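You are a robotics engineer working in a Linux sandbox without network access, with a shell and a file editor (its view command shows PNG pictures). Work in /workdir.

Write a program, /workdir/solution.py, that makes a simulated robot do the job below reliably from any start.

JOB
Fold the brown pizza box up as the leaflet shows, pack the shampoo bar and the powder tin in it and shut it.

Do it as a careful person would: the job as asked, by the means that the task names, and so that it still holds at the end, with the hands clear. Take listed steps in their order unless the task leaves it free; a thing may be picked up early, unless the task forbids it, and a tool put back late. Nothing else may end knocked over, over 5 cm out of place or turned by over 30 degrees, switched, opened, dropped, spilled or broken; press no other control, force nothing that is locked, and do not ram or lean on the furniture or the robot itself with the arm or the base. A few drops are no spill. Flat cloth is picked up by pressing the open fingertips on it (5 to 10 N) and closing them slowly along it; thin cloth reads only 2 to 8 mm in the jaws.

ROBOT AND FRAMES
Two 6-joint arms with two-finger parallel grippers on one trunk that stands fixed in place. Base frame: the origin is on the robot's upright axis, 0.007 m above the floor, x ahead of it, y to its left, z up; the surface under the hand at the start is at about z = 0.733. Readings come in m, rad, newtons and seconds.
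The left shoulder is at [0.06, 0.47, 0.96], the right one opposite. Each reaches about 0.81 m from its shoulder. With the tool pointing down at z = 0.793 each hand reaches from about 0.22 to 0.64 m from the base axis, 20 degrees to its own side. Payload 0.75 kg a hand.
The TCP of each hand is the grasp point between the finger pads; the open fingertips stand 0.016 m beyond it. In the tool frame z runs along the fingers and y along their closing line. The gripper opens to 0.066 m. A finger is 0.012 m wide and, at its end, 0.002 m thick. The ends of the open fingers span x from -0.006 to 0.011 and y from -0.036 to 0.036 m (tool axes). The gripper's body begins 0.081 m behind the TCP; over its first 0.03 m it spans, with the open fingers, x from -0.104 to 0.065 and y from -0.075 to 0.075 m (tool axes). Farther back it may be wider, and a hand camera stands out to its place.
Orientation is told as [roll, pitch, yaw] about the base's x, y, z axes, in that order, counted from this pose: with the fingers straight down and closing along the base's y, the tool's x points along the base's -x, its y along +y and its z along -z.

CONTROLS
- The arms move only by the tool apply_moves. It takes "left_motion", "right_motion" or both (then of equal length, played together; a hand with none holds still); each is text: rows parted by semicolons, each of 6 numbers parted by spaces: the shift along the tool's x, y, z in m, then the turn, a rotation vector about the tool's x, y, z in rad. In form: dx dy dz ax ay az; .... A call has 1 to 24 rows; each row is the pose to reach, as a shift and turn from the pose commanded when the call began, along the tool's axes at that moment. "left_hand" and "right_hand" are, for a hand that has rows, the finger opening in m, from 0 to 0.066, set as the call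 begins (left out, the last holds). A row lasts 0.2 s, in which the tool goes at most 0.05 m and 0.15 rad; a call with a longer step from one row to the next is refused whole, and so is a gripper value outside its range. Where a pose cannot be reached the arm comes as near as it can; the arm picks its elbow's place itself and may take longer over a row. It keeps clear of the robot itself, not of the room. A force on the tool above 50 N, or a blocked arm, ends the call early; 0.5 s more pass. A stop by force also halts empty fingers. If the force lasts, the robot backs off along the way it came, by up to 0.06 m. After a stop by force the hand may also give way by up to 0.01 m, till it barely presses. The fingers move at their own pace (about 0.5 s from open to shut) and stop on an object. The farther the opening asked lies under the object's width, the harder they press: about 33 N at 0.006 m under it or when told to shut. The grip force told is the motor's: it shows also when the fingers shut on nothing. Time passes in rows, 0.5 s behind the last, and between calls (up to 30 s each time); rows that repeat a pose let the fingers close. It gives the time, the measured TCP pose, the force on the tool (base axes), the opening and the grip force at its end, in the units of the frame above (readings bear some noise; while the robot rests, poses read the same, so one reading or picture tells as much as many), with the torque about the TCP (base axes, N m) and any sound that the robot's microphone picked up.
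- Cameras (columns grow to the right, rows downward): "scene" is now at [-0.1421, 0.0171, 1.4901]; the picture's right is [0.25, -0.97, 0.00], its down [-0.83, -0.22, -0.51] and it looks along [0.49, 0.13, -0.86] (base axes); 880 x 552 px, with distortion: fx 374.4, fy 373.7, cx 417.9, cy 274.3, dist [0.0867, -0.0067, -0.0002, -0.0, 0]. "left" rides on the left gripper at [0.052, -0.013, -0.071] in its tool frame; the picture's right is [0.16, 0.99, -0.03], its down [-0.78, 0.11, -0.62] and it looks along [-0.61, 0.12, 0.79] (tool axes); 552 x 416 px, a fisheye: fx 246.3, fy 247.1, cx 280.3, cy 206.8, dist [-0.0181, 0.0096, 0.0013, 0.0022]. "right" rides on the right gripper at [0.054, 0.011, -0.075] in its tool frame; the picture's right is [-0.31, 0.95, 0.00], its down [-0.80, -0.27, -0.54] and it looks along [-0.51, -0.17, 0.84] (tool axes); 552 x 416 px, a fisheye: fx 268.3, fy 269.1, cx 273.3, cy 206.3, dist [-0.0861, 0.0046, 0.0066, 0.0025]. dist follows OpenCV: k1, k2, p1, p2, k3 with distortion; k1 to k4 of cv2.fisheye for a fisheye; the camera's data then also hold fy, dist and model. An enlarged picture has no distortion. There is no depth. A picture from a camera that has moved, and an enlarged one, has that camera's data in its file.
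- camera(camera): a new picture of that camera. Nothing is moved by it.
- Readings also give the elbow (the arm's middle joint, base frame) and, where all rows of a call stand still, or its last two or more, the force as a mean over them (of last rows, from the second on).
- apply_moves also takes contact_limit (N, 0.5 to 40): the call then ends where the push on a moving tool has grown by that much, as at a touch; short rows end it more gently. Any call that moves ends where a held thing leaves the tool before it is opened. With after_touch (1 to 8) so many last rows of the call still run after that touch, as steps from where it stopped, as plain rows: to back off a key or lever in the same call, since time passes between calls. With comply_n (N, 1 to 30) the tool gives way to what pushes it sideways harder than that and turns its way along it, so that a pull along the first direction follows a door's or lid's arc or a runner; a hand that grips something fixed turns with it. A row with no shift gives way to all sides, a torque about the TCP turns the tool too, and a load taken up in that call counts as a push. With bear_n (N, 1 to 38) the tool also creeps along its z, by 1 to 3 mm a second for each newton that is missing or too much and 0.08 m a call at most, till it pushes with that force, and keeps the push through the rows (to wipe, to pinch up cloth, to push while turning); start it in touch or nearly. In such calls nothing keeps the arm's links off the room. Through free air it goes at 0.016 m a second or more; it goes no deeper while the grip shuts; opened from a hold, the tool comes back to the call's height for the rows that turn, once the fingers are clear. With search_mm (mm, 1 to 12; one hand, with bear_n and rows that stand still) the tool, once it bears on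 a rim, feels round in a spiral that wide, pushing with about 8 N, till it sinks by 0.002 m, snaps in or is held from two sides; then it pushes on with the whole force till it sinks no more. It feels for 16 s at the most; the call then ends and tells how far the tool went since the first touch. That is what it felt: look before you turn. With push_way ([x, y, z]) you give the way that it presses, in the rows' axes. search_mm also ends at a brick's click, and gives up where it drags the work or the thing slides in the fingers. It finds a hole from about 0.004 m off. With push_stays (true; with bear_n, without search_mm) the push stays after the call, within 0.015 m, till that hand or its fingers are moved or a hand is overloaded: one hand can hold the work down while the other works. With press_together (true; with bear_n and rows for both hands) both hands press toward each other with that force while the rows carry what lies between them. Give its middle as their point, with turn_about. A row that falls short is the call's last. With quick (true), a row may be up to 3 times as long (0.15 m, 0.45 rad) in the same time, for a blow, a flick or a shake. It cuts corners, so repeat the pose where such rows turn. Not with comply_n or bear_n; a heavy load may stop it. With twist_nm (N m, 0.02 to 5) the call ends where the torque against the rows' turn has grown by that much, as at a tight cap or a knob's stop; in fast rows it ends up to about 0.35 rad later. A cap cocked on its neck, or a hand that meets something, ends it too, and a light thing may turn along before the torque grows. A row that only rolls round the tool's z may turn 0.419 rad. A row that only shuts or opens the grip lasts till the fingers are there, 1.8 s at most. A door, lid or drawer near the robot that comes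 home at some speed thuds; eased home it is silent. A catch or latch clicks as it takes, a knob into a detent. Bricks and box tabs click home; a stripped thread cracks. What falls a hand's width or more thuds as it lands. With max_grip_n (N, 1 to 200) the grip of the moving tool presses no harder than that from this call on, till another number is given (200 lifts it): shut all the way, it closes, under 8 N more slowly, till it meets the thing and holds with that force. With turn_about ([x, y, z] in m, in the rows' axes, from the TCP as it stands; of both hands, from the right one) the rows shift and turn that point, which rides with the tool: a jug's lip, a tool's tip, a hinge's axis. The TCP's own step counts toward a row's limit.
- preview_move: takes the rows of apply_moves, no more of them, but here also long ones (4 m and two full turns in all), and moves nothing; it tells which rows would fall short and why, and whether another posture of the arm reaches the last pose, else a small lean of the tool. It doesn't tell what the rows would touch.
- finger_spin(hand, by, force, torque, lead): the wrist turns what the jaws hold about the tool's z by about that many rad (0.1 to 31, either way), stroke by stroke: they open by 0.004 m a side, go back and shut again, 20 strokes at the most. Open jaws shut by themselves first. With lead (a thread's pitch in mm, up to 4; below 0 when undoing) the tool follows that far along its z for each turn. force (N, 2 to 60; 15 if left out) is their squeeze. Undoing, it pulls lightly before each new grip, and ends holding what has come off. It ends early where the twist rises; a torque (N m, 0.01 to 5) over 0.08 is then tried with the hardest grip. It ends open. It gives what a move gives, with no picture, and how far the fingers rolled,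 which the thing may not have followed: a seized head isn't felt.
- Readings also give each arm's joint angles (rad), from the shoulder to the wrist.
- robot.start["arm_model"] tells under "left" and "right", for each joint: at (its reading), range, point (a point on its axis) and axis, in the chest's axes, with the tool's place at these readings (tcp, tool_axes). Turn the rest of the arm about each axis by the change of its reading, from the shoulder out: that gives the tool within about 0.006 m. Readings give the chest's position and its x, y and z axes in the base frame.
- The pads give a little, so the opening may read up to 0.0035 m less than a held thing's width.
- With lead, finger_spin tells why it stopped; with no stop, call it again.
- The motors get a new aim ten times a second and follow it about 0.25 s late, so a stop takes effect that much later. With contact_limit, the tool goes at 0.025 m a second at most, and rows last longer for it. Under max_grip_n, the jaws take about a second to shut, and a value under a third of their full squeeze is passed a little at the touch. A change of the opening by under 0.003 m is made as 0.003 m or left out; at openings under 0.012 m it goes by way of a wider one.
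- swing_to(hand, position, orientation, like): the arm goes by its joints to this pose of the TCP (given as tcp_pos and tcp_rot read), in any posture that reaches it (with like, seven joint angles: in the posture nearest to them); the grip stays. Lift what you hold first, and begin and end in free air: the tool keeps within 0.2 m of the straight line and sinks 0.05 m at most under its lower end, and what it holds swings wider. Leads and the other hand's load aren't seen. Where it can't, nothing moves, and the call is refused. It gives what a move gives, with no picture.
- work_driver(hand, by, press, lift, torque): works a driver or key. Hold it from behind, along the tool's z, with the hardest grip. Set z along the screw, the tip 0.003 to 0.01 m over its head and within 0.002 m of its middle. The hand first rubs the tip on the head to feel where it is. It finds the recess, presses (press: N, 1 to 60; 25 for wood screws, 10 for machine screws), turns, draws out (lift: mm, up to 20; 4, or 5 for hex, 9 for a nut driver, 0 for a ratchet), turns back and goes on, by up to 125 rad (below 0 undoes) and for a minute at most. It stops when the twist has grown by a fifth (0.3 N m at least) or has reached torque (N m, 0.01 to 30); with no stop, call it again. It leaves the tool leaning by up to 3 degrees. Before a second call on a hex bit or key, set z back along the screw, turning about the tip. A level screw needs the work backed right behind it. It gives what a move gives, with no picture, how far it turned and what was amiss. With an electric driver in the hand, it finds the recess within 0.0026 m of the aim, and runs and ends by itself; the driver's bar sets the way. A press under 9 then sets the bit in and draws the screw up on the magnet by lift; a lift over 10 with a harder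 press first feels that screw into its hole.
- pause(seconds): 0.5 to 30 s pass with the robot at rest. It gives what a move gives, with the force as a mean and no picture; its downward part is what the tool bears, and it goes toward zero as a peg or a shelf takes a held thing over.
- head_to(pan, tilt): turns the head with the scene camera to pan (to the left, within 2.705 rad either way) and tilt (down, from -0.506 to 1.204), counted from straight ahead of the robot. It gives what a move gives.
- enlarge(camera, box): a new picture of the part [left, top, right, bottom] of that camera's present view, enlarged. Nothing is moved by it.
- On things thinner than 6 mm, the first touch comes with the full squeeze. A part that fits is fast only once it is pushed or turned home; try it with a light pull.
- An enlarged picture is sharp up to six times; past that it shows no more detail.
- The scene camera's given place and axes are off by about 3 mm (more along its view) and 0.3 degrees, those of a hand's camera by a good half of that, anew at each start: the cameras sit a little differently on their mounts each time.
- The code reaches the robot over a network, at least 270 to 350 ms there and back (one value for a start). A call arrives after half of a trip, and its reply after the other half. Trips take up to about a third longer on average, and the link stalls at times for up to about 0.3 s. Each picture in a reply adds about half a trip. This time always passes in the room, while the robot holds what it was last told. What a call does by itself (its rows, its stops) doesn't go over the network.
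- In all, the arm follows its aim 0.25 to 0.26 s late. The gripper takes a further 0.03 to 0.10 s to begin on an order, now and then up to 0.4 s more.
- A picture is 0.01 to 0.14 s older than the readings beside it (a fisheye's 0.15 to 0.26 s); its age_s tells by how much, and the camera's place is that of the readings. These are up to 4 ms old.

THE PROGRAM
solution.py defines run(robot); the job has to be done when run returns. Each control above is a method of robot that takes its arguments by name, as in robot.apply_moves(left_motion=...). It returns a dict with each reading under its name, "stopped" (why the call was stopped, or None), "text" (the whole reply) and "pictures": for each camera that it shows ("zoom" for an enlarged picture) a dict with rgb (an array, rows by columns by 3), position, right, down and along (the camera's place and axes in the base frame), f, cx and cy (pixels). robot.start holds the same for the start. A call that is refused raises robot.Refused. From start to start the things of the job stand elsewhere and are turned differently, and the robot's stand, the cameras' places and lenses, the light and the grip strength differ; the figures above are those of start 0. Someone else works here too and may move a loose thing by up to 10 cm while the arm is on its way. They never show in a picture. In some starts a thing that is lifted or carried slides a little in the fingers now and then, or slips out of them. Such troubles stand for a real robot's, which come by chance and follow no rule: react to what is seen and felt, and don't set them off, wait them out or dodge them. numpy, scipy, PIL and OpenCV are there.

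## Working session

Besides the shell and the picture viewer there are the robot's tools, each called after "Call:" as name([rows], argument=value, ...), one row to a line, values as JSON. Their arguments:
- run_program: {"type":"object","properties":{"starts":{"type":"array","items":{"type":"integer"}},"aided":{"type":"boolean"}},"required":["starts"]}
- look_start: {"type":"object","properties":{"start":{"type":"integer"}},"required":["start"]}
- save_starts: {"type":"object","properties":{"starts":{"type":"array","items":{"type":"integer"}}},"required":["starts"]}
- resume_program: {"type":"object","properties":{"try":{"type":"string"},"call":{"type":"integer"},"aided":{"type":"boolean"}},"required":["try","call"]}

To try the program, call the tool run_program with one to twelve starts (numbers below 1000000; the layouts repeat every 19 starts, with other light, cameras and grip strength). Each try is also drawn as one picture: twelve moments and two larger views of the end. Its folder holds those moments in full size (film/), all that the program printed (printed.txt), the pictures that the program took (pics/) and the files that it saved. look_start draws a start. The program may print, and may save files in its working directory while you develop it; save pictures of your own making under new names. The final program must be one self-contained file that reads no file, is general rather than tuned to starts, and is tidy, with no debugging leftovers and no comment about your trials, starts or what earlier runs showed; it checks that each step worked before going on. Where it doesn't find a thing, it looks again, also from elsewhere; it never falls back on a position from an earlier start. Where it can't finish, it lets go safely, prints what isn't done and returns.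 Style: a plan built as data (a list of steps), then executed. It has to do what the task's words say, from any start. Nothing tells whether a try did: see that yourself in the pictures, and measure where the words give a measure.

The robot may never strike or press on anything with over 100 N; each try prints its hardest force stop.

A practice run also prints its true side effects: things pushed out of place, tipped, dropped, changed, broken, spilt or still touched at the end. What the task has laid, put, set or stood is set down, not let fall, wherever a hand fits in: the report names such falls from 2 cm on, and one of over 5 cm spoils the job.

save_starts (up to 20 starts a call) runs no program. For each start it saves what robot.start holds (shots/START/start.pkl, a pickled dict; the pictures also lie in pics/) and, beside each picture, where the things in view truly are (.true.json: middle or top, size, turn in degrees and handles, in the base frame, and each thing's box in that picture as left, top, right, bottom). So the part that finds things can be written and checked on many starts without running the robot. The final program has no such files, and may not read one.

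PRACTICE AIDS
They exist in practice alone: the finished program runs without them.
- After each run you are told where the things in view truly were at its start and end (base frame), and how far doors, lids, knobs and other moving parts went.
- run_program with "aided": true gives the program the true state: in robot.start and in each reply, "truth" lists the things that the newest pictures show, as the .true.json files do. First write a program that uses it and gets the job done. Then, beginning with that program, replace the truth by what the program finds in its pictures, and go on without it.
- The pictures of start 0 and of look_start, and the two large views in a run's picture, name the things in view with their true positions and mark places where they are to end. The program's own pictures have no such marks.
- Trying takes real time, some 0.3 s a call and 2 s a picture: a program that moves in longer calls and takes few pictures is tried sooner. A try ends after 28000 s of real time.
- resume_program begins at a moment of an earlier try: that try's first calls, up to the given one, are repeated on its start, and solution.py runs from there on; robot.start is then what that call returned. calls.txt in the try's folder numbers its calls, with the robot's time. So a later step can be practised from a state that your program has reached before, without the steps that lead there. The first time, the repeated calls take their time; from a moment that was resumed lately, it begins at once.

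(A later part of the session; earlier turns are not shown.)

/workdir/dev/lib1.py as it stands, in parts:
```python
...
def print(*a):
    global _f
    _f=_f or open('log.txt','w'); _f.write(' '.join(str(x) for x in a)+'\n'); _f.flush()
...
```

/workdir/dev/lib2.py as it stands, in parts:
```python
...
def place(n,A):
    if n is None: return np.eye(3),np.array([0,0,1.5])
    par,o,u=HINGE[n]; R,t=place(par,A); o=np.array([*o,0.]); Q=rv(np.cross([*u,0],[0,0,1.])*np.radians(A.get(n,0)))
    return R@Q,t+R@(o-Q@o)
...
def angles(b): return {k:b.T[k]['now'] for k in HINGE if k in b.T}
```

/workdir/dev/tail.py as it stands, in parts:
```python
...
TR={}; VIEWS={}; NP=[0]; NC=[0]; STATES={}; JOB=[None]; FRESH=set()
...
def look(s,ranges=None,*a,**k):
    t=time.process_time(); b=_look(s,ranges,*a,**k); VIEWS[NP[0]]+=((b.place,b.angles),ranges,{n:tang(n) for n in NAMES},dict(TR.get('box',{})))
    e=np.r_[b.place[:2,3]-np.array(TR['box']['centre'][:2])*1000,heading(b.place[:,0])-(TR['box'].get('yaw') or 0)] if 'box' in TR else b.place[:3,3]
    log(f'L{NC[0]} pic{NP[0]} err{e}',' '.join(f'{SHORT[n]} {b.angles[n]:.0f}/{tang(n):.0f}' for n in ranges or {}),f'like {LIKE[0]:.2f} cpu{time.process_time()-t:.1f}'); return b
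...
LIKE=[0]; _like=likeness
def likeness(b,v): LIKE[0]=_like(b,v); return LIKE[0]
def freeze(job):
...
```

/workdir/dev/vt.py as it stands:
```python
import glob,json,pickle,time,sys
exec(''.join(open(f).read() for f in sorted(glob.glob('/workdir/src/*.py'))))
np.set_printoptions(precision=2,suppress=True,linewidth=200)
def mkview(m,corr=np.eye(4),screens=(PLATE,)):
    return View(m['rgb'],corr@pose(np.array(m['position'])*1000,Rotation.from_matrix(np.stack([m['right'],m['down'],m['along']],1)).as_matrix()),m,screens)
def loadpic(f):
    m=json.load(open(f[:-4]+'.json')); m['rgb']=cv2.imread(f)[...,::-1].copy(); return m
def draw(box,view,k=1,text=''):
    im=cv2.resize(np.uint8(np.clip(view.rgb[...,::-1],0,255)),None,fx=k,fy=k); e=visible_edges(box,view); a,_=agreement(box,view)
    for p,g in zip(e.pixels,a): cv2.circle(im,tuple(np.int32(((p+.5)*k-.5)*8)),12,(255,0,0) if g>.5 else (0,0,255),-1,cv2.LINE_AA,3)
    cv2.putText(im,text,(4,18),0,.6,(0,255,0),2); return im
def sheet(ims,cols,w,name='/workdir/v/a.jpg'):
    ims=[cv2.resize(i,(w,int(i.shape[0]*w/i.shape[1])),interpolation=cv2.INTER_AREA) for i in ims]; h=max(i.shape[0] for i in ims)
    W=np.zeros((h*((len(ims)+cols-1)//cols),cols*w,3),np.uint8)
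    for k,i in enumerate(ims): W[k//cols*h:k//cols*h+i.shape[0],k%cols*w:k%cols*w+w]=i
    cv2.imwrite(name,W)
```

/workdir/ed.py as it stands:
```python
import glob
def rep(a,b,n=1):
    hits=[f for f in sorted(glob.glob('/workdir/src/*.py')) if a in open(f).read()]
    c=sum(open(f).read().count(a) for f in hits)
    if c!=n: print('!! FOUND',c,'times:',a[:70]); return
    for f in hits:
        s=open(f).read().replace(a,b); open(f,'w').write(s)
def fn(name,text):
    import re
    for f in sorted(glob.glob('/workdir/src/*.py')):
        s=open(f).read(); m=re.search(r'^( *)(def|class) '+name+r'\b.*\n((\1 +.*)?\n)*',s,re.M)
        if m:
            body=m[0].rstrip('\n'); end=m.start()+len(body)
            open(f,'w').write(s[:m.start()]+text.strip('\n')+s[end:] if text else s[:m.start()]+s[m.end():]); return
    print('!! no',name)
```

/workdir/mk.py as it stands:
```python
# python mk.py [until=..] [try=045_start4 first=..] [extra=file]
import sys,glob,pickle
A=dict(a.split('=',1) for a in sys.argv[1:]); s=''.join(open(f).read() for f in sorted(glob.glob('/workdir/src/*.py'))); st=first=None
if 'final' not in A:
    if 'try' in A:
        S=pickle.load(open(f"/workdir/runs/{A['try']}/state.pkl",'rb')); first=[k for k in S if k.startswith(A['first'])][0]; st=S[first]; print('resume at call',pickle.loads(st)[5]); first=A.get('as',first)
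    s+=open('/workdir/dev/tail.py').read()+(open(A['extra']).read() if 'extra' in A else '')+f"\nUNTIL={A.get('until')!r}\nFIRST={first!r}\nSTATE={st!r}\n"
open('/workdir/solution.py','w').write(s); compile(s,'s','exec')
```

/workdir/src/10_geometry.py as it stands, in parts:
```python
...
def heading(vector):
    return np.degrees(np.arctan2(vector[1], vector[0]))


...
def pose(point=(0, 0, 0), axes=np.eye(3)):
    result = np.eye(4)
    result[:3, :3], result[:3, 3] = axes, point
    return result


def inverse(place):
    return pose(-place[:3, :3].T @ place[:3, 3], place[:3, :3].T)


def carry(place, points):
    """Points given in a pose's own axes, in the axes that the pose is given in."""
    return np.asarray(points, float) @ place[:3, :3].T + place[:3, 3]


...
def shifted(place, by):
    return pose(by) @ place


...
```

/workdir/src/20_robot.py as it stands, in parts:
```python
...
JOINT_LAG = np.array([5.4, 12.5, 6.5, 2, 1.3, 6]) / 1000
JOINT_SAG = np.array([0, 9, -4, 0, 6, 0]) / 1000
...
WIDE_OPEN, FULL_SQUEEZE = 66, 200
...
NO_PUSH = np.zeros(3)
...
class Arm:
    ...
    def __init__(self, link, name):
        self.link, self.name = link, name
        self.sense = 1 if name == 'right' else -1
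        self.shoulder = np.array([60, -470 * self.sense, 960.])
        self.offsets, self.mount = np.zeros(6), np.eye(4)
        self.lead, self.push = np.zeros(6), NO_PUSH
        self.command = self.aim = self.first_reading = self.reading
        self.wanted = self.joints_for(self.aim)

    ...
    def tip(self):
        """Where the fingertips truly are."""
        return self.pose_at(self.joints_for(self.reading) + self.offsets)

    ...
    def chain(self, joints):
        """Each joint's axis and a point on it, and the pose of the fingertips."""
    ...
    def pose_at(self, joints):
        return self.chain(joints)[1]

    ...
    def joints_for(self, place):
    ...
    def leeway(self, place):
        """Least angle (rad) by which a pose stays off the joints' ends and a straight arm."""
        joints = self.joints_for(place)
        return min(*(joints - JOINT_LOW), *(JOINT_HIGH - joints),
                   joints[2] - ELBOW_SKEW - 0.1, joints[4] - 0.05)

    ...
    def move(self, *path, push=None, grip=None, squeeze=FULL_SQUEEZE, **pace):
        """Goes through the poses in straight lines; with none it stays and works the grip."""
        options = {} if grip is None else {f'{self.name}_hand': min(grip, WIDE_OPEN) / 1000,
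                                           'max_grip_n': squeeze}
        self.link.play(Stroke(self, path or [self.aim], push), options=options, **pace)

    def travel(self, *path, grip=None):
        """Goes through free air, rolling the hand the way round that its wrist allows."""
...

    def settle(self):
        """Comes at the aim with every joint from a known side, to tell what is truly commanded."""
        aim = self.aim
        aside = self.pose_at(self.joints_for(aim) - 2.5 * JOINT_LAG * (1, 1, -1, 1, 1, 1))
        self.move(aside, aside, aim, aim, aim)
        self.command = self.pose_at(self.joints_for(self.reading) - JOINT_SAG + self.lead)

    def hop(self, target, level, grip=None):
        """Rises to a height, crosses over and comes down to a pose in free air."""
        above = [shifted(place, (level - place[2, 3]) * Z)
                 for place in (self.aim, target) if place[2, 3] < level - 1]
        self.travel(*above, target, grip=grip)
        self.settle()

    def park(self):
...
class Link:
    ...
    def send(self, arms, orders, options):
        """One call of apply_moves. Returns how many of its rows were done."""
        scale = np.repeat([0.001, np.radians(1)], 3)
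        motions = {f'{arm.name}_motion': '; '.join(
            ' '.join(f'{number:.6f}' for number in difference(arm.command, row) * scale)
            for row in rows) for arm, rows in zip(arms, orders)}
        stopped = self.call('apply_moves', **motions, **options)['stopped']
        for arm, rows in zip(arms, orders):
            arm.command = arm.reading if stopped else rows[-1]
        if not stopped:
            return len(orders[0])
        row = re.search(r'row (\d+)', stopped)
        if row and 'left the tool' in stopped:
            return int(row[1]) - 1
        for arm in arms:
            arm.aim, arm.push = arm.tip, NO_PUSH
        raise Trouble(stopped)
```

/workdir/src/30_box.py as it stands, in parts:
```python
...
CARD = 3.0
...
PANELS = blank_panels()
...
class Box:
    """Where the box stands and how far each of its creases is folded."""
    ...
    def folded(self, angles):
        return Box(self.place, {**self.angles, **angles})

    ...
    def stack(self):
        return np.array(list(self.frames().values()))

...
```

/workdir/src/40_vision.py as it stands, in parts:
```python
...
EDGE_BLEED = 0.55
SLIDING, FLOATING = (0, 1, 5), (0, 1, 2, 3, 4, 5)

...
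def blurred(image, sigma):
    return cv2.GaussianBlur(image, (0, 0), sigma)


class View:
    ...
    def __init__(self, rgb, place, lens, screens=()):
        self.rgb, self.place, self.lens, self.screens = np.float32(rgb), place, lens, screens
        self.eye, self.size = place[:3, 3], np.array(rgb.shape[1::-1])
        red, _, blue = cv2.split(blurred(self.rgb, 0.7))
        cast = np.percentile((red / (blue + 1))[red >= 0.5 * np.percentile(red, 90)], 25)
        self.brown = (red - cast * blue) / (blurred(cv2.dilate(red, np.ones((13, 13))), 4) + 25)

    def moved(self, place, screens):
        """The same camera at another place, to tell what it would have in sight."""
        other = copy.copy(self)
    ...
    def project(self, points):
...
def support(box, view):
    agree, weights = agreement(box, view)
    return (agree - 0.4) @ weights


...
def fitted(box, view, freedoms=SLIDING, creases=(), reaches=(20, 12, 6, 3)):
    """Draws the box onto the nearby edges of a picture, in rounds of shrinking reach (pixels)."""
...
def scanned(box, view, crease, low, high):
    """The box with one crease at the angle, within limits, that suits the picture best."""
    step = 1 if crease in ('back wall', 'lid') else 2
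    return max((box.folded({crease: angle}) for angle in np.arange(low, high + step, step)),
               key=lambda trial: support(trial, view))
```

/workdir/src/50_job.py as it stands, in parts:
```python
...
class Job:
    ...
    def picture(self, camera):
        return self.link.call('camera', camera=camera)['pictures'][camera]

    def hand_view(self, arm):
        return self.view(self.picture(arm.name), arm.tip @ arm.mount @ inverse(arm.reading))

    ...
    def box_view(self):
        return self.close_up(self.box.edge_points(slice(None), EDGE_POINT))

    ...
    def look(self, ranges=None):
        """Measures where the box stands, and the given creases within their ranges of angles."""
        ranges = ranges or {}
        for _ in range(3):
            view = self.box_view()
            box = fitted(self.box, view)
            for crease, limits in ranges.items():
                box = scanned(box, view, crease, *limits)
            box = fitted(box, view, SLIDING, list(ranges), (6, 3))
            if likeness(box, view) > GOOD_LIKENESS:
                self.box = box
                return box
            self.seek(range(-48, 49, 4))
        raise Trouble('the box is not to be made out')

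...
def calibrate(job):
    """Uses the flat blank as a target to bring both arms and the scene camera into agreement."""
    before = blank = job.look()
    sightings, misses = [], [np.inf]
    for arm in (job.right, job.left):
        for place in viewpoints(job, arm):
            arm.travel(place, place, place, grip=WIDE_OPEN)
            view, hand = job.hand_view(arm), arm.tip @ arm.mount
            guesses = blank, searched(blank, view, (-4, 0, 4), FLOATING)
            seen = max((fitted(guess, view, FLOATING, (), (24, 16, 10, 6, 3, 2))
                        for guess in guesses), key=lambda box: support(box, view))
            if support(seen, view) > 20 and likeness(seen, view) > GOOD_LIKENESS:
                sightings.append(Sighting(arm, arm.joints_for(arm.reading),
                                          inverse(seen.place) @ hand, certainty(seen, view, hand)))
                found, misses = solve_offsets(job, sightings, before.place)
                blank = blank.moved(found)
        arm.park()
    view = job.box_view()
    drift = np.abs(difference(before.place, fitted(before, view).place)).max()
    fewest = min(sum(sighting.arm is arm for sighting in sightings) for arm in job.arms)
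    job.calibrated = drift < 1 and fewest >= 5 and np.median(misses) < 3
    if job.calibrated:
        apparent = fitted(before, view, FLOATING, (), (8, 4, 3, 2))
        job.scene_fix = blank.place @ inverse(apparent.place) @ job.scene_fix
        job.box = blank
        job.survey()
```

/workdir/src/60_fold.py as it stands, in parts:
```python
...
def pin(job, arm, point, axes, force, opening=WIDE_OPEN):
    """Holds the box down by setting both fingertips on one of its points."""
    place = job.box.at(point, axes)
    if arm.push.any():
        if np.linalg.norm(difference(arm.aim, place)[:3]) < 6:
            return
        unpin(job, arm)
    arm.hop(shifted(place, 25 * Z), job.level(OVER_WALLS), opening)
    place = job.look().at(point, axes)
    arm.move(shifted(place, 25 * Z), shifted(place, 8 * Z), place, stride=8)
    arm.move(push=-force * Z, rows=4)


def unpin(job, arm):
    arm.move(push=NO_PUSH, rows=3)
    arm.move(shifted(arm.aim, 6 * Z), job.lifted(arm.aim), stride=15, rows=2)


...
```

```bash
cd /workdir && grep -v "^ *m" runs/045_start4/log.txt | cut -c1-150 | head -24; grep "^m" runs/045_start4/log.txt | sed -n 23,62p | cut -c1-170
cat > dev/lk.py <<'EOF'
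# python dev/lk.py run cols width pic... : pictures with the fitted box drawn in
exec(open('/workdir/dev/vt.py').read())
def getview(run,n):
    V=pickle.load(open(f'/workdir/runs/{run}/views.pkl','rb'))[n]; f=glob.glob(f'/workdir/runs/{run}/pics/*.png'); f=sorted(g for g in f if '/000_' not in g)[n-1]
    return mkview(loadpic(f),V[0],V[1]),V
if __name__=='__main__':
    ims=[]
    for n in sys.argv[4:]:
        run=sys.argv[1]
        if ':' in n: s,n=n.split(':'); run=run.split('_')[0]+'_start'+s
        v,V=getview(run,int(n)); b=V[3] if len(V)>3 else V[2]
        ims.append(draw(Box(*b),v,1,f'{run} {n} {likeness(Box(*b),v):.2f}'))
    sheet(ims,int(sys.argv[2]),int(sys.argv[3]))
EOF
ls runs/045_start4/pics | head -8; python dev/lk.py 045_start4 3 560 1 2 4 8 9 16
```

```text
S0 t0 find the flat box | [ 344. -149.  746.] 175.0 
L31 pic16 err[  11.8   -6.8 -180.7]  like 0.66 cpu0.1
S31 t43 calibrate on it | [ 344. -149.  746.] 175.0 
L32 pic17 err[  11.7   -6.8 -180.7]  like 0.66 cpu0.1
S71 t161 slide it within reach | [ 344. -149.  746.] 175.0 
L72 pic36 err[  -0.6   -2.4 -180.1]  like 0.95 cpu0.1
L76 pic38 err[  -0.5   -2.5 -180.1]  like 0.92 cpu0.1
L82 pic39 err[ -1.2  -1.7 180. ]  like 0.95 cpu0.1
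S82 t180 raise the far side | [ 388. -175.  746.] -179.0 
L85 pic40 err[ -1.3  -1.6 180. ] fs -0/0 like 0.96 cpu0.2
L93 pic41 err[ -0.5  -2.3 180.5] fs 5/5 like 0.96 cpu0.2
L101 pic42 err[ -0.7  -2.4 180.5] fs 20/20 like 0.97 cpu0.2
L109 pic43 err[ -1.2  -1.7 179.8] fs 31/32 like 0.96 cpu0.2
L115 pic44 err[ -1.   -1.4 180.2] fs 125/130 like 0.87 cpu0.4
L121 pic45 err[ -1.1  -2.3 179.7] fs 7/75 like 0.91 cpu0.4
L124 pic46 err[ -1.   -2.3 179.7] fs 7/75 like 0.91 cpu0.2
L132 pic47 err[ -0.7  -1.7 179.9] fs 8/75 like 0.91 cpu0.2
L140 pic48 err[ -0.6  -2.  179.7] fs 9/75 like 0.91 cpu0.2
L148 pic49 err[ -0.8  -2.3 180.5] fs 9/75 like 0.91 cpu0.2
L156 pic50 err[ -0.9  -1.6 180.6] fs 10/75 like 0.91 cpu0.2
L164 pic51 err[ -1.3  -1.9 179.8] fs 10/75 like 0.91 cpu0.2
L172 pic52 err[ -0.8  -2.2 180.6] fs 11/75 like 0.91 cpu0.2
L180 pic53 err[ -1.5  -2.2 180.3] fs 12/75 like 0.91 cpu0.2
L188 pic54 err[ -1.1  -1.8 180.1] fs 12/75 like 0.90 cpu0.2
m57 calibrate:6/travel:17 l [-41 206.3 100.6] e[8.9 -5.4 1.9] w66.0 F[4 -6 -3]
m59 calibrate:6/travel:17 l [-36.8 171.9 144.8] e[12.7 -1.2 1.1] w66.0 F[-3 6 0]
m61 calibrate:6/travel:17 l [-38 156.2 125.5] e[4.4 5.3 -3.5] w66.0 F[-7 10 -1]
m63 calibrate:6/travel:17 l [-52.5 180.9 147.4] e[1.7 -6.1 2.2] w66.0 F[6 -5 -2]
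m65 calibrate:6/travel:17 l [-21.9 76.8 87.4] e[5.7 -0.7 -3.6] w66.0 F[-5 10 1]
m67 calibrate:6/travel:17 l [43.8 128.7 179.4] e[9 -9.3 2.8] w66.0 F[6 -7 -2]
m69 calibrate:16/park:3 l [-118.9 648.4 278.3] e[1.6 1.4 0.3] w66.0 F[-3 -1 -4]
m74 slide_blank:5/pin:7 r [2.1 -48.1 25.7] e[2.1 -8.1 -2.3] w66.0 F[1 0 3]
m75 slide_blank:5/pin:7 r [2.4 -48.2 25.8] e[2.4 -8.2 -2.2] w66.0 F[-3 -4 2]
m77 slide_blank:5/pin:9 r [-1.1 -40.5 5.6] e[-1.1 -0.5 2.6] w65.8 F[-2 -2 8]
m78 slide_blank:5/pin:10 r [-0.6 -40.1 5.4] e[-0.6 -0.1 2.4] w66.0 F[0 -2 20]
m79 slide_blank:6 r [49.3 -61.5 4.9] e[-5.5 7.4 1.9] w66.0 F[-7 1 10] box[386 -173 746 -179]
m80 slide_blank:8/unpin:1 r [2.7 -37.7 6.5] e[2.7 2.3 3.5] w66.0 F[0 1 -2] box[388 -175 746 -179]
m81 slide_blank:8/unpin:2 r [1.2 -38.8 81.2] e[1.2 1.2 1.2] w66.0 F[0 0 -3]
m83 raise_side:3/hop:4 r [101.7 -1 55 ] e[-3.8 -1 -5 ] w66.0 F[-6 -4 1]
m84 raise_side:3/hop:5 r [104 1 57.4] e[-1.5 1 -2.6] w66.0 F[-7 -5 1]
m86 raise_side:7/pry:12 r [106.8 0.5 11.3] e[0.3 0.5 0.9] w61.9 F[-7 -4 2]
m87 raise_side:7/pry:13 r [107.1 1.2 3 ] e[0.6 1.2 1.6] w61.6 F[-9 -5 4]
m88 raise_side:7/pry:14 r [107.4 1.5 2.4] e[0.9 1.5 1 ] w61.1 F[4 3 29]
m89 raise_side:7/pry:15 r [104.3 0.5 3.1] e[1.8 0.5 1.5] w52.0 F[9 5 17]
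m90 raise_side:7/pry:20 r [91.4 -3.6 5.6] e[-10.2 -3.6 -7.2] w0.9 F[-3 1 15] fs=5 box[398 -178 746 179]
m91 raise_side:7/pry:24 r [111.4 1.7 13.3] e[3.7 1.7 1.8] w61.8 F[-6 -4 1] box[388 -176 746 -180]
m92 raise_side:7/pry:26 r [110.1 0.8 16.6] e[1.6 0.8 1.6] w61.8 F[-8 -4 2]
m94 raise_side:7/pry:12 r [107.1 1.2 11 ] e[0.7 1.2 -1 ] w61.8 F[4 3 -1]
m95 raise_side:7/pry:13 r [107.5 0.8 4.6] e[1.1 0.8 1.6] w61.8 F[-5 -2 6]
m96 raise_side:7/pry:14 r [107.5 0.8 4.3] e[1.1 0.8 1.3] w61.6 F[4 1 18]
m97 raise_side:7/pry:15 r [103.6 0.5 4.5] e[1.2 0.5 1.5] w52.4 F[7 5 10]
m98 raise_side:7/pry:20 r [101.4 1.8 21.7] e[5.4 1.8 0.2] w44.2 F[-1 -1 18] fs=49 box[392 -177 746 -180]
m99 raise_side:7/pry:24 r [113.3 1.2 28.7] e[10.5 1.2 5.8] w62.2 F[-2 -1 -3] fs=20 box[390 -177 746 -180]
m100 raise_side:7/pry:26 r [110.4 0.4 16.6] e[1.7 0.4 1.6] w62.2 F[-7 -4 2]
m102 raise_side:7/pry:12 r [107.4 0.4 12.9] e[2.3 0.4 0.9] w59.2 F[3 2 0]
m103 raise_side:7/pry:13 r [107.2 0.8 4.9] e[2.1 0.8 1.9] w59.2 F[-1 0 3]
m104 raise_side:7/pry:14 r [107.1 0.6 4.6] e[2 0.6 1.6] w58.9 F[2 1 14]
m105 raise_side:7/pry:15 r [103.4 0.5 4.6] e[2.4 0.5 1.6] w43.0 F[8 3 5]
m106 raise_side:7/pry:20 r [101.1 2.1 20.9] e[8.4 2.1 2.7] w40.0 F[0 -1 13] fs=66 box[395 -178 746 -180]
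m107 raise_side:7/pry:24 r [107.5 0.5 24.4] e[8.6 0.5 4.3] w52.9 F[-1 1 -4] fs=32 box[393 -179 746 -179]
m108 raise_side:7/pry:26 r [105.3 0.3 16.5] e[1.3 0.3 1.5] w52.9 F[-7 -3 2]
m110 raise_side:7/pry:12 r [104 1.2 12.7] e[0.9 1.2 0.7] w55.9 F[-8 -4 3]
m111 raise_side:7/pry:13 r [105.8 2.3 5.8] e[2.7 2.3 2.8] w55.9 F[-2 0 2]
m112 raise_side:7/pry:14 r [104.7 1.8 4.4] e[1.7 1.8 1.4] w55.5 F[0 1 8]
000_left.json
000_left.png
000_right.json
000_right.png
000_scene.json
000_scene.png
007_scene.json
007_scene.png
```

View /workdir/v/a.jpg

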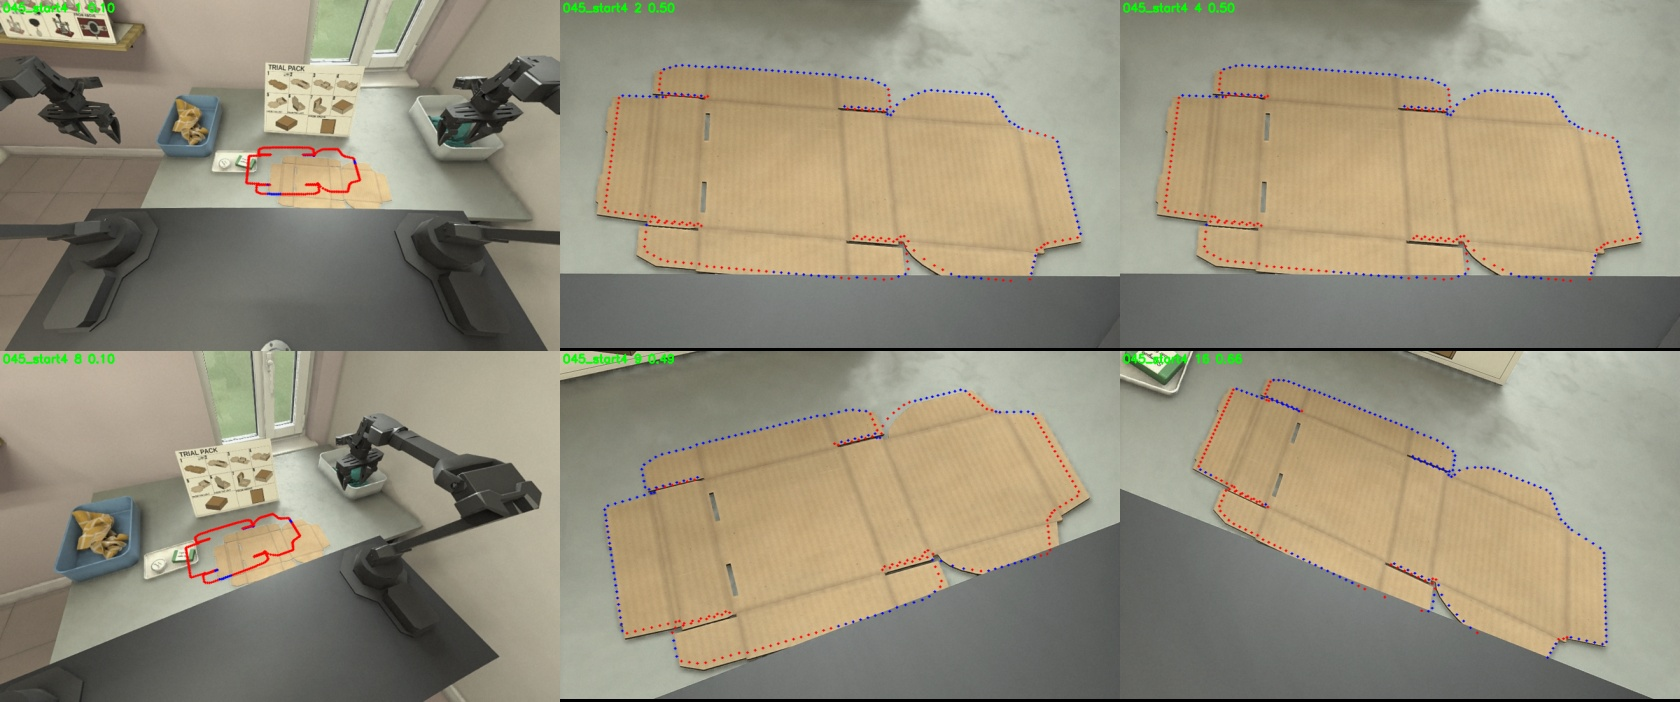

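```bash
cd /workdir && python - <<'EOF'
exec(open('dev/lk.py').read().split("if __name__")[0])
v,V=getview('045_start4',45); b=Box(*V[3]); print(b.place[:3,3])
t=b.folded({'far side':75}); print([(a,round(support(b.folded({'far side':a}),v))) for a in range(0,110,5)])
br=cv2.cvtColor(np.uint8(np.clip(v.brown*500+60,0,255)),cv2.COLOR_GRAY2BGR)
sheet([draw(b,v),draw(t,v),br],3,640)
EOF
```

```text
[ 404.93 -190.27  741.95]
[(0, 117), (5, 121), (10, 121), (15, 112), (20, 99), (25, 98), (30, 98), (35, 97), (40, 97), (45, 97), (50, 99), (55, 97), (60, 98), (65, 108), (70, 119), (75, 120), (80, 117), (85, 92), (90, 89), (95, 88), (100, 85), (105, 86)]
```

View /workdir/v/a.jpg

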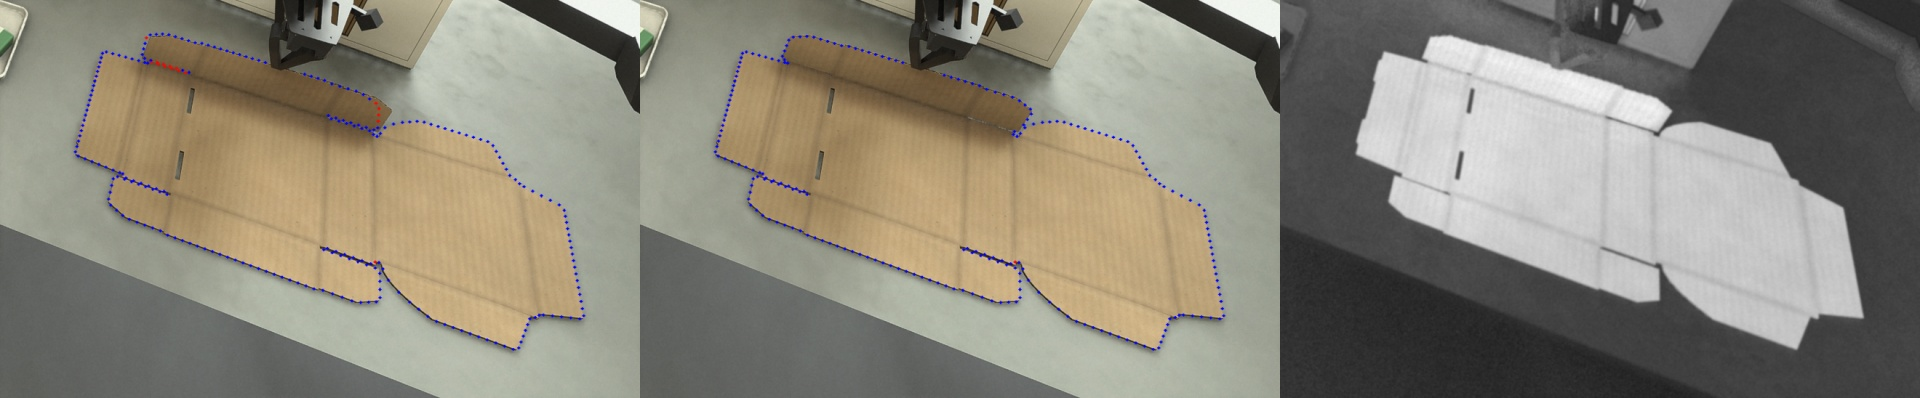

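```bash
cd /workdir && python - <<'EOF'
from ed import *
rep('''        self.brown = (red - cast * blue) / (blurred(cv2.dilate(red, np.ones((13, 13))), 4) + 25)
''','''        self.brown = (red - cast * blue) / (blurred(cv2.dilate(red, np.ones((13, 13))), 4) + 25)
        lit = np.float32(red > 0.45 * np.percentile(red, 90))
        self.card = np.clip(4 * self.brown / np.percentile(self.brown, 92) - 2, -lit, 1)
''')
rep('''def likeness(''','''def cover(box, view):
    """By what area the card outweighs the background within the box's silhouette."""
    inside = np.zeros(view.card.shape, np.uint8)
    for frame, (_, _, outline) in zip(box.stack(), PANELS.values()):
        corners = np.vstack([np.insert(outline, 2, z, axis=1) for z in (-CARD / 2, CARD / 2)])
        cv2.fillPoly(inside, [cv2.convexHull(np.int32(view.project(carry(frame, corners)) + 0.5))], 1)
    grain = np.linalg.norm(box.place[:3, 3] - view.eye) / view.lens['f']
    return view.card[inside > 0].sum() * grain ** 2


def likeness(''')
rep("key=lambda trial: support(trial, view))\n\n","key=lambda trial: support(trial, view) + cover(trial, view) / 40)\n\n")
rep('''        ranges = ranges or {}
        for _ in range(3):
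            view = self.box_view()
            box = fitted(self.box, view)
''','''        ranges, freedoms = ranges or {}, SLIDING if self.calibrated else LEVEL
        for _ in range(3):
            view = self.box_view()
            box = fitted(self.box, view, freedoms)
''')
rep("box = fitted(box, view, SLIDING, list(ranges), (6, 3))","box = fitted(box, view, freedoms, list(ranges), (6, 3))")
rep("SLIDING, FLOATING = (0, 1, 5), (0, 1, 2, 3, 4, 5)","SLIDING, LEVEL, FLOATING = (0, 1, 5), (0, 1, 2, 5), (0, 1, 2, 3, 4, 5)")
fn('settle','''
    def settle(self):
        """Comes at the aim with every joint from a known side, to tell what is truly commanded."""
        aim = self.aim
        aside = self.pose_at(self.joints_for(aim) - 2.5 * JOINT_LAG * (1, 1, -1, 1, 1, 1))
        self.move(aside, aside, aim, aim, aim)
        found = self.pose_at(self.joints_for(self.reading) - JOINT_SAG + self.lead)
        self.marks.append([carry(place, 40 * np.eye(4, 3)) for place in (self.command, found)])
        believed, true = np.concatenate(self.marks, axis=1)
        error = Rotation.align_vectors(true - true.mean(axis=0), believed - believed.mean(axis=0))[0]
        fix = pose(true[-1], error.as_matrix()) @ pose(-believed[-1])
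        self.command = fix @ self.command
        self.marks = [[carry(fix, believed), true] for believed, true in self.marks]
''')
rep("        self.lead, self.push = np.zeros(6), NO_PUSH\n","        self.lead, self.push, self.marks = np.zeros(6), NO_PUSH, []\n")
rep('''            arm.command = arm.reading if stopped else rows[-1]
''','''            arm.command, arm.marks = (arm.reading, []) if stopped else (rows[-1], arm.marks)
''')
rep("            arm.travel(place, place, place, grip=WIDE_OPEN)\n","            arm.travel(place, grip=WIDE_OPEN)\n            arm.settle()\n")
rep('''    def hop(self''','''    def gauge(self):
        """Learns its error in height from a touch on something that lies exactly at the aim."""
        error = np.clip(self.tip[2, 3] - self.aim[2, 3], -4, 4)
        self.drop = np.clip(self.drop + error, -5, 5)

    def hop(self''')
rep("self.offsets, self.mount = np.zeros(6), np.eye(4)","self.offsets, self.mount, self.drop = np.zeros(6), np.eye(4), 0")
rep("return self.pose_at(self.joints_for(self.reading) + self.offsets)","return shifted(self.pose_at(self.joints_for(self.reading) + self.offsets), -self.drop * Z)")
rep('''            joints = self.joints_for(place)
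            lines = self.chain(joints)[0]''','''            joints = self.joints_for(shifted(place, self.drop * Z))
            lines = self.chain(joints)[0]''')
rep('''        return self.view(self.picture(arm.name), arm.tip @ arm.mount @ inverse(arm.reading))''','''        hand = shifted(arm.tip, arm.drop * Z) @ arm.mount
        return self.view(self.picture(arm.name), hand @ inverse(arm.reading))''')
rep('''    arm.move(push=-force * Z, rows=4)


def unpin''','''    arm.move(push=-force * Z, rows=4)
    if point[2] == CARD:
        arm.gauge()
        arm.move()


def unpin''')
s=open('dev/tail.py').read()
s=s.replace("""    e=np.r_[b.place[:2,3]-np.array(TR['box']['centre'][:2])*1000,heading(b.place[:,0])-(TR['box'].get('yaw') or 0)]""","""    e=np.r_[carry(b.place,(0,2,0))[:2]-np.array(TR['box']['centre'][:2])*1000,(heading(b.place[:,0])-(TR['box'].get('yaw') or 0))%360-180]""")
open('dev/tail.py','w').write(s)
exec(open('dev/lk.py').read().split("if __name__")[0])
v,V=getview('045_start4',45); b=Box(*V[3])
print([(a,round(support(b.folded({'far side':a}),v)),round((cover(b.folded({'far side':a}),v)-cover(b,v))/40)) for a in (0,4,8,12,30,60,68,72,76,80,90)])
t=time.time(); print(scanned(b,v,'far side',0,115).angles['far side'],time.time()-t)
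EOF
python mk.py
```

```text
[(0, 117, -20), (4, 121, -6), (8, 122, -1), (12, 121, -8), (30, 98, -37), (60, 98, -26), (68, 119, -11), (72, 120, -1), (76, 120, 11), (80, 117, 5), (90, 89, -43)]
76 0.31600403785705566
```

Call:
run_program(starts=[4,2], aided=true)

```text
start 4: the program ran to its end; ended at 601 s after 280 calls; force stops 0; side effects: none; picture: runs/046_start4/film.png
truly, at the start (base frame, m): brown pizza box middle [0.344, -0.149, 0.746], turned 175.0 degrees; shampoo bar middle [0.433, 0.139, 0.759], turned 73.0 degrees; brown pizza box inside top [0.344, -0.151, 0.748], turned 175.0 degrees; powder tin middle [0.422, 0.228, 0.759], turned 35.0 degrees; brown pizza box right side middle [0.239, -0.14, 0.746], turned to -0.0 degrees (shut 90.0, open 0.0); brown pizza box front wall middle [0.353, -0.049, 0.746], turned to -0.0 degrees (shut 90.0, open 0.0); brown pizza box inner wall middle [0.358, 0.005, 0.746], turned to 0.0 degrees (shut 90.0, open 0.0); brown pizza box back wall middle [0.335, -0.25, 0.746], turned to -0.0 degrees (shut 90.0, open 0.0); brown pizza box right front ear middle [0.248, -0.038, 0.746], turned to -0.0 degrees (shut 90.0, open 0.0); brown pizza box wall top middle [0.356, -0.022, 0.746], turned to -0.0 degrees (shut 90.0, open 0.0); brown pizza box left side middle [0.449, -0.159, 0.746], turned to -0.0 degrees (shut 90.0, open 0.0); brown pizza box right back ear middle [0.23, -0.24, 0.746], turned to 0.0 degrees (shut 90.0, open 0.0); brown pizza box left front ear middle [0.458, -0.057, 0.746], turned to -0.0 degrees (shut 90.0, open 0.0); brown pizza box left back ear middle [0.44, -0.259, 0.746], turned to 0.0 degrees (shut 90.0, open 0.0); goods tray middle [0.444, 0.186, 0.751],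 turned 0.0 degrees; brown pizza box lid middle [0.326, -0.345, 0.746], turned to 0.0 degrees (shut 90.0, open 0.0)
truly, at the end (base frame, m): brown pizza box middle [0.43, -0.211, 0.746], turned 162.0 degrees; shampoo bar middle [0.433, 0.139, 0.759], turned 73.0 degrees; brown pizza box inside top [0.43, -0.212, 0.748], turned 162.0 degrees; powder tin middle [0.422, 0.228, 0.759], turned 35.0 degrees; brown pizza box lid flap middle [0.339, -0.483, 0.746], turned to 0.0 degrees (shut 90.0, open 0.0); brown pizza box lid middle [0.368, -0.397, 0.746], turned to 0.0 degrees (shut 90.0, open 0.0); brown pizza box right lid wing middle [0.277, -0.369, 0.747], turned to 0.4 degrees (shut 90.0, open 0.0); brown pizza box left lid wing middle [0.457, -0.43, 0.747], turned to 0.5 degrees (shut 90.0, open 0.0); brown pizza box back wall middle [0.398, -0.306, 0.746], turned to -0.0 degrees (shut 90.0, open 0.0); brown pizza box right back ear middle [0.298, -0.272, 0.747], turned to 0.3 degrees (shut 90.0, open 0.0); brown pizza box left back ear middle [0.484, -0.334, 0.769], turned to -0.3 degrees (shut 90.0, open 0.0); brown pizza box left side middle [0.516, -0.239, 0.769], turned to 68.8 degrees (shut 90.0, open 0.0); brown pizza box right side middle [0.33, -0.177, 0.747], turned to 0.8 degrees (shut 90.0, open 0.0); laundry tub middle [0.637, 0.403, 0.786], turned -91.0 degrees; checked towel middle [0.653, 0.427, 0.777], its own corners [[0.564, 0.415, 0.75], [0.619, 0.329, 0.759], [0.772, 0.508, 0.829], [0.578, 0.393, 0.815]], 18% lying open
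truly, parts that move: brown pizza box right side turns from 90 (shut) to 0 (open) degrees: -0 at the start, -0 to 1 on the way, 0.8 at the end; brown pizza box front wall turns from 90 (shut) to 0 (open) degrees: -0 at the start, -0 to 0.6 on the way, 0 at the end; brown pizza box inner wall turns from 90 (shut) to 0 (open) degrees: 0 at the start, 0 to 0 on the way, -0 at the end; brown pizza box back wall turns from 90 (shut) to 0 (open) degrees: -0 at the start, -0 to 0.1 on the way, -0 at the end; brown pizza box right front ear turns from 90 (shut) to 0 (open) degrees: -0 at the start, -0 to 0.1 on the way, 0.1 at the end; brown pizza box wall top turns from 90 (shut) to 0 (open) degrees: -0 at the start, -0 to -0 on the way, -0 at the end; brown pizza box left side turns from 90 (shut) to 0 (open) degrees: -0 at the start, -0 to 130.1 on the way, 68.8 at the end; brown pizza box right back ear turns from 90 (shut) to 0 (open) degrees: 0 at the start, 0 to 0.3 on the way, 0.3 at the end
Trying to raise the far side: the check did not pass.
Trying to raise the far side: it does not come off the table.
Trying to raise the far side: it does not come off the table.
FAILED raise the far side

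start 2: the program ran to its end; ended at 390 s after 209 calls; force stops 0; side effects: none; picture: runs/046_start2/film.png
truly, at the start (base frame, m): brown pizza box middle [0.41, -0.067, 0.741], turned 177.0 degrees; shampoo bar middle [0.423, 0.24, 0.754], turned 81.0 degrees; brown pizza box inside top [0.41, -0.069, 0.742], turned 177.0 degrees; powder tin middle [0.528, 0.192, 0.752], turned -56.0 degrees; brown pizza box right side middle [0.304, -0.061, 0.741], turned to -0.0 degrees (shut 90.0, open 0.0); brown pizza box right back ear middle [0.299, -0.161, 0.741], turned to 0.0 degrees (shut 90.0, open 0.0); brown pizza box right front ear middle [0.31, 0.041, 0.741], turned to -0.0 degrees (shut 90.0, open 0.0); brown pizza box back wall middle [0.404, -0.168, 0.741], turned to -0.0 degrees (shut 90.0, open 0.0); brown pizza box front wall middle [0.416, 0.034, 0.741], turned to -0.0 degrees (shut 90.0, open 0.0); brown pizza box wall top middle [0.417, 0.061, 0.741], turned to -0.0 degrees (shut 90.0, open 0.0); brown pizza box inner wall middle [0.419, 0.088, 0.741], turned to 0.0 degrees (shut 90.0, open 0.0); brown pizza box left side middle [0.515, -0.073, 0.741], turned to -0.0 degrees (shut 90.0, open 0.0); brown pizza box left back ear middle [0.509, -0.173, 0.741], turned to 0.0 degrees (shut 90.0, open 0.0); brown pizza box right lid wing middle [0.303, -0.261, 0.741], turned to 0.0 degrees (shut 90.0, open 0.0); brown pizza box left front ear middle [0.521, 0.029, 0.741], turned to -0.0 degrees (shut 90.0, open 0.0); brown pizza box lid middle [0.399, -0.263, 0.741], turned to 0.0 degrees (shut 90.0, open 0.0)
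truly, at the end (base frame, m): brown pizza box middle [0.298, -0.199, 0.741], turned 180.0 degrees; shampoo bar middle [0.423, 0.24, 0.754], turned 81.0 degrees; brown pizza box inside top [0.298, -0.201, 0.742], turned 180.0 degrees; powder tin middle [0.528, 0.192, 0.752], turned -56.0 degrees; brown pizza box lid flap middle [0.298, -0.486, 0.741], turned to 0.0 degrees (shut 90.0, open 0.0); brown pizza box lid middle [0.298, -0.395, 0.741], turned to 0.0 degrees (shut 90.0, open 0.0); brown pizza box right lid wing middle [0.203, -0.398, 0.741], turned to 0.4 degrees (shut 90.0, open 0.0); brown pizza box left lid wing middle [0.393, -0.398, 0.741], turned to 0.1 degrees (shut 90.0, open 0.0); brown pizza box left back ear middle [0.383, -0.299, 0.764], turned to -0.0 degrees (shut 90.0, open 0.0); brown pizza box back wall middle [0.298, -0.3, 0.741], turned to -0.0 degrees (shut 90.0, open 0.0); brown pizza box right back ear middle [0.193, -0.299, 0.741], turned to 0.3 degrees (shut 90.0, open 0.0); laundry tub middle [0.564, 0.444, 0.783], turned -90.0 degrees; checked towel middle [0.588, 0.465, 0.766], its own corners [[0.5, 0.453, 0.744], [0.562, 0.376, 0.755], [0.713, 0.522, 0.809], [0.506, 0.431, 0.802]], 18% lying open; brown pizza box left side middle [0.383, -0.199, 0.765], turned to 82.6 degrees (shut 90.0, open 0.0); brown pizza box right side middle [0.192, -0.199, 0.741], turned to 0.5 degrees (shut 90.0, open 0.0); teal t-shirt middle [0.558, -0.74, 0.775], its own corners (two of the hem, then the upper outer ends) [[0.571, -0.822, 0.745], [0.554, -0.753, 0.745], [0.661, -0.693, 0.744], [0.483, -0.797, 0.744]], the middle of its top edge [0.583, -0.663, 0.749], 19% lying open
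truly, parts that move: brown pizza box right side turns from 90 (shut) to 0 (open) degrees: -0 at the start, -0 to 0.7 on the way, 0.5 at the end; brown pizza box right back ear turns from 90 (shut) to 0 (open) degrees: 0 at the start, 0 to 0.6 on the way, 0.3 at the end; brown pizza box right front ear turns from 90 (shut) to 0 (open) degrees: -0 at the start, -0 to 0.6 on the way, 0.4 at the end; brown pizza box back wall turns from 90 (shut) to 0 (open) degrees: -0 at the start, -0.2 to 0.2 on the way, -0 at the end; brown pizza box front wall turns from 90 (shut) to 0 (open) degrees: -0 at the start, -0 to 0.7 on the way, 0.2 at the end; brown pizza box wall top turns from 90 (shut) to 0 (open) degrees: -0 at the start, -0 to -0 on the way, -0 at the end; brown pizza box inner wall turns from 90 (shut) to 0 (open) degrees: 0 at the start, 0 to 0 on the way, -0 at the end; brown pizza box left side turns from 90 (shut) to 0 (open) degrees: -0 at the start, -0 to 140.7 on the way, 82.6 at the end
Trying to slide it within reach: the check did not pass.
Trying to slide it within reach: the check did not pass.
Trying to crease the far side: the check did not pass.
Trying to crease the far side: the check did not pass.
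Trying to crease the far side: the check did not pass.
FAILED crease the far side
```

```bash
cd /workdir && grep -v "^m" runs/046_start4/log.txt | cut -c1-110 | sed -n 5,17p; echo; grep -v "^m" runs/046_start2/log.txt | cut -c1-110 | sed -n 5,40p; grep "slide_blank:6\|pin:1[0-9]" runs/046_start2/log.txt | cut -c1-130; grep "^m" runs/046_start2/log.txt | grep crease_side | head -17| cut -c1-130
```

```text
S62 t150 slide it within reach | [ 344. -149.  746.] 175.0 
L63 pic22 err[-0.3 -0.6 -0.1]  like 0.97 cpu0.1
L67 pic24 err[-0.3 -0.6 -0.1]  like 0.95 cpu0.1
L74 pic25 err[-0.9  0.   0.2]  like 0.97 cpu0.1
S74 t170 raise the far side | [ 390. -177.  746.] 179.0 
L77 pic26 err[-1.   0.   0.2] fs -0/0 like 0.97 cpu0.2
L85 pic27 err[-0.9  0.3  0.2] fs 4/4 like 0.98 cpu0.2
L93 pic28 err[-0.   0.5  0.5] fs 8/8 like 0.97 cpu0.2
L101 pic29 err[-0.2 -0.3 -0.3] fs 23/24 like 0.98 cpu0.2
L109 pic30 err[-0.7  0.1  0.6] fs 34/35 like 0.98 cpu0.2
L114 pic31 err[-0.8  0.3 -0.2] fs 84/87 like 0.98 cpu0.5
L120 pic32 err[-0.1  0.3  0.5] fs 13/69 like 0.94 cpu0.5
L123 pic33 err[-0.2  0.3  0.5] fs 13/69 like 0.94 cpu0.2

S63 t147 slide it within reach | [410. -67. 741.] 177.0 
L64 pic22 err[-1.9  0.8 -0.2]  like 0.98 cpu0.1
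L68 pic24 err[-1.8  0.8 -0.2]  like 0.97 cpu0.1
L77 pic27 err[-1.   1.3 -0.4]  like 0.98 cpu0.9
L78 pic28 err[-1.1  1.3 -0.4]  like 0.98 cpu0.1
L82 pic30 err[-1.1  1.3 -0.4]  like 0.98 cpu0.1
L89 pic31 err[-1.2  0.8 -0. ]  like 0.98 cpu0.1
L90 pic32 err[-1.3  0.7 -0. ]  like 0.98 cpu0.1
L94 pic34 err[-1.3  0.8 -0. ]  like 0.98 cpu0.1
L101 pic35 err[-1.7  0.8  0.3]  like 0.97 cpu0.1
S101 t203 raise the far side | [ 386. -191.  741.] 171.0 
L104 pic36 err[-1.7  0.9  0.3] fs 0/0 like 0.98 cpu0.2
L112 pic37 err[-1.1  1.   0.3] fs 1/1 like 0.98 cpu0.2
L120 pic38 err[-1.1  1.4 -0.1] fs 6/6 like 0.98 cpu0.2
L128 pic39 err[-1.7  1.5 -0.1] fs 21/20 like 0.98 cpu0.2
L136 pic40 err[-1.1  0.7  0.1] fs 33/32 like 0.98 cpu0.2
L141 pic41 err[-1.3  1.5 -0. ] fs 84/86 like 0.98 cpu0.4
L147 pic42 err[-0.9  0.8  0.2] fs 66/68 like 0.98 cpu0.4
S147 t291 crease the far side | [ 382. -199.  741.] 173.0 fs=68
L150 pic43 err[-1.   0.8  0.2]  like 0.98 cpu0.1
L166 pic44 err[-1.8  0.8  0.1] fs 78/80 like 0.98 cpu0.4
L169 pic45 err[-1.8  0.7  0.1]  like 0.98 cpu0.1
L185 pic46 err[-1.8  1.2 -0.2] fs 79/82 like 0.97 cpu0.5
L188 pic47 err[-1.8  1.3 -0.2]  like 0.97 cpu0.1
L204 pic48 err[-1.1  1.1 -0. ] fs 80/83 like 0.96 cpu0.5
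S209 t390 end | [ 298. -199.  741.] 180.0 fs=83 cpu 26
m70 slide_blank:5/pin:10 r [-0.1 -38.7 3.8] e[-0.1 1.3 0.8] w66.0 F[0 -1 11]
m71 slide_blank:5/pin:13 r [-0.3 -38.8 3 ] e[-0.3 1.2 -0 ] w66.0 F[0 -1 9]
m72 slide_blank:6 r [-7.7 -153.4 2.8] e[-0.5 3.9 -0.2] w66.0 F[4 6 1] box[405 -158 741 173]
m84 slide_blank:5/pin:10 r [1.4 -38 2.8] e[1.4 2 -0.2] w65.8 F[3 1 12]
m85 slide_blank:5/pin:13 r [1.4 -38 3 ] e[1.4 2 0 ] w65.8 F[2 2 12]
m86 slide_blank:6 r [-10.2 -63 3 ] e[2 4.4 0 ] w66.0 F[5 6 2] box[395 -175 741 172]
m96 slide_blank:5/pin:10 r [-0.6 -39.2 3 ] e[-0.6 0.8 -0 ] w66.0 F[1 0 11]
m97 slide_blank:5/pin:13 r [-0.6 -39.3 3 ] e[-0.6 0.7 -0 ] w66.0 F[0 0 12]
m98 slide_blank:6 r [-10 -60.4 3.1] e[1.1 1.6 0.1] w66.0 F[4 5 2] box[386 -190 741 171]
m148 crease_side:3/hop:4 r [84.4 -0.7 71.7] e[2.9 -0.7 1.7] w66.0 F[1 2 2]
m149 crease_side:3/hop:5 r [82.8 -0.3 69.8] e[1.3 -0.3 -0.2] w66.0 F[-7 -5 1]
m151 crease_side:6 r [83 1.4 13.5] e[1.5 1.4 1.5] w66.0 F[2 0 2]
m152 crease_side:7 r [76.5 -3.6 4.2] e[0 -3.6 -0.6] w66.0 F[5 2 24]
m153 crease_side:14 r [69.7 -2.9 4.2] e[1.3 -2.9 -0.1] w46.7 F[7 3 11] fs=79 box[385 -199 741 173]
m154 crease_side:14 r [67.5 -3.6 6.5] e[1.3 -3.6 -0.3] w43.3 F[9 4 9] fs=89
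m155 crease_side:14 r [65.3 -3.4 8.4] e[1.7 -3.4 -0.5] w39.6 F[5 5 10] fs=100
m156 crease_side:14 r [63.8 -4 10.4] e[3 -4 -0.5] w35.9 F[4 4 10] fs=109
m157 crease_side:14 r [62.4 -4 11.5] e[4.5 -4 -0.7] w32.0 F[-1 -1 15] fs=116 box[383 -199 741 173]
m158 crease_side:14 r [61.5 -3.5 11.7] e[6.7 -3.5 -1 ] w26.2 F[-4 -5 24] fs=126
m159 crease_side:14 r [62 -2.9 11.1] e[10.2 -2.9 -0.9] w21.1 F[0 -3 22] fs=132
m160 crease_side:14 r [62.1 -2.9 10.1] e[12.1 -2.9 0.1] w15.6 F[4 -3 20] fs=139 ffe=-8 fbe=-8
m161 crease_side:14 r [64.5 -2.9 12.6] e[16.6 -2.9 4.8] w13.8 F[0 -1 2] fs=134 ffe=-0 fbe=0 STOP stopped in row 2 (right hand): th
m162 crease_side:14 r [55.7 -2.5 8.4] e[7.8 -2.5 0.6] w11.7 F[11 0 22] fs=139 ffe=-9 fbe=-9 box[372 -198 741 174]
m163 crease_side:15 r [66.6 -0.8 25.6] e[-0.3 -0.8 -0.8] w63.4 F[0 -5 17] fs=80 ffe=0 fbe=0 box[366 -196 741 175]
m164 crease_side:16 r [71.7 -0.9 11.9] e[-3.6 -0.9 0.4] w65.3 F[-3 -3 9] box[363 -197 741 175]
m165 crease_side:17 r [68 -1.4 72 ] e[-13.5 -1.4 -8 ] w66.0 F[-1 -1 -4] box[359 -198 741 175]
```

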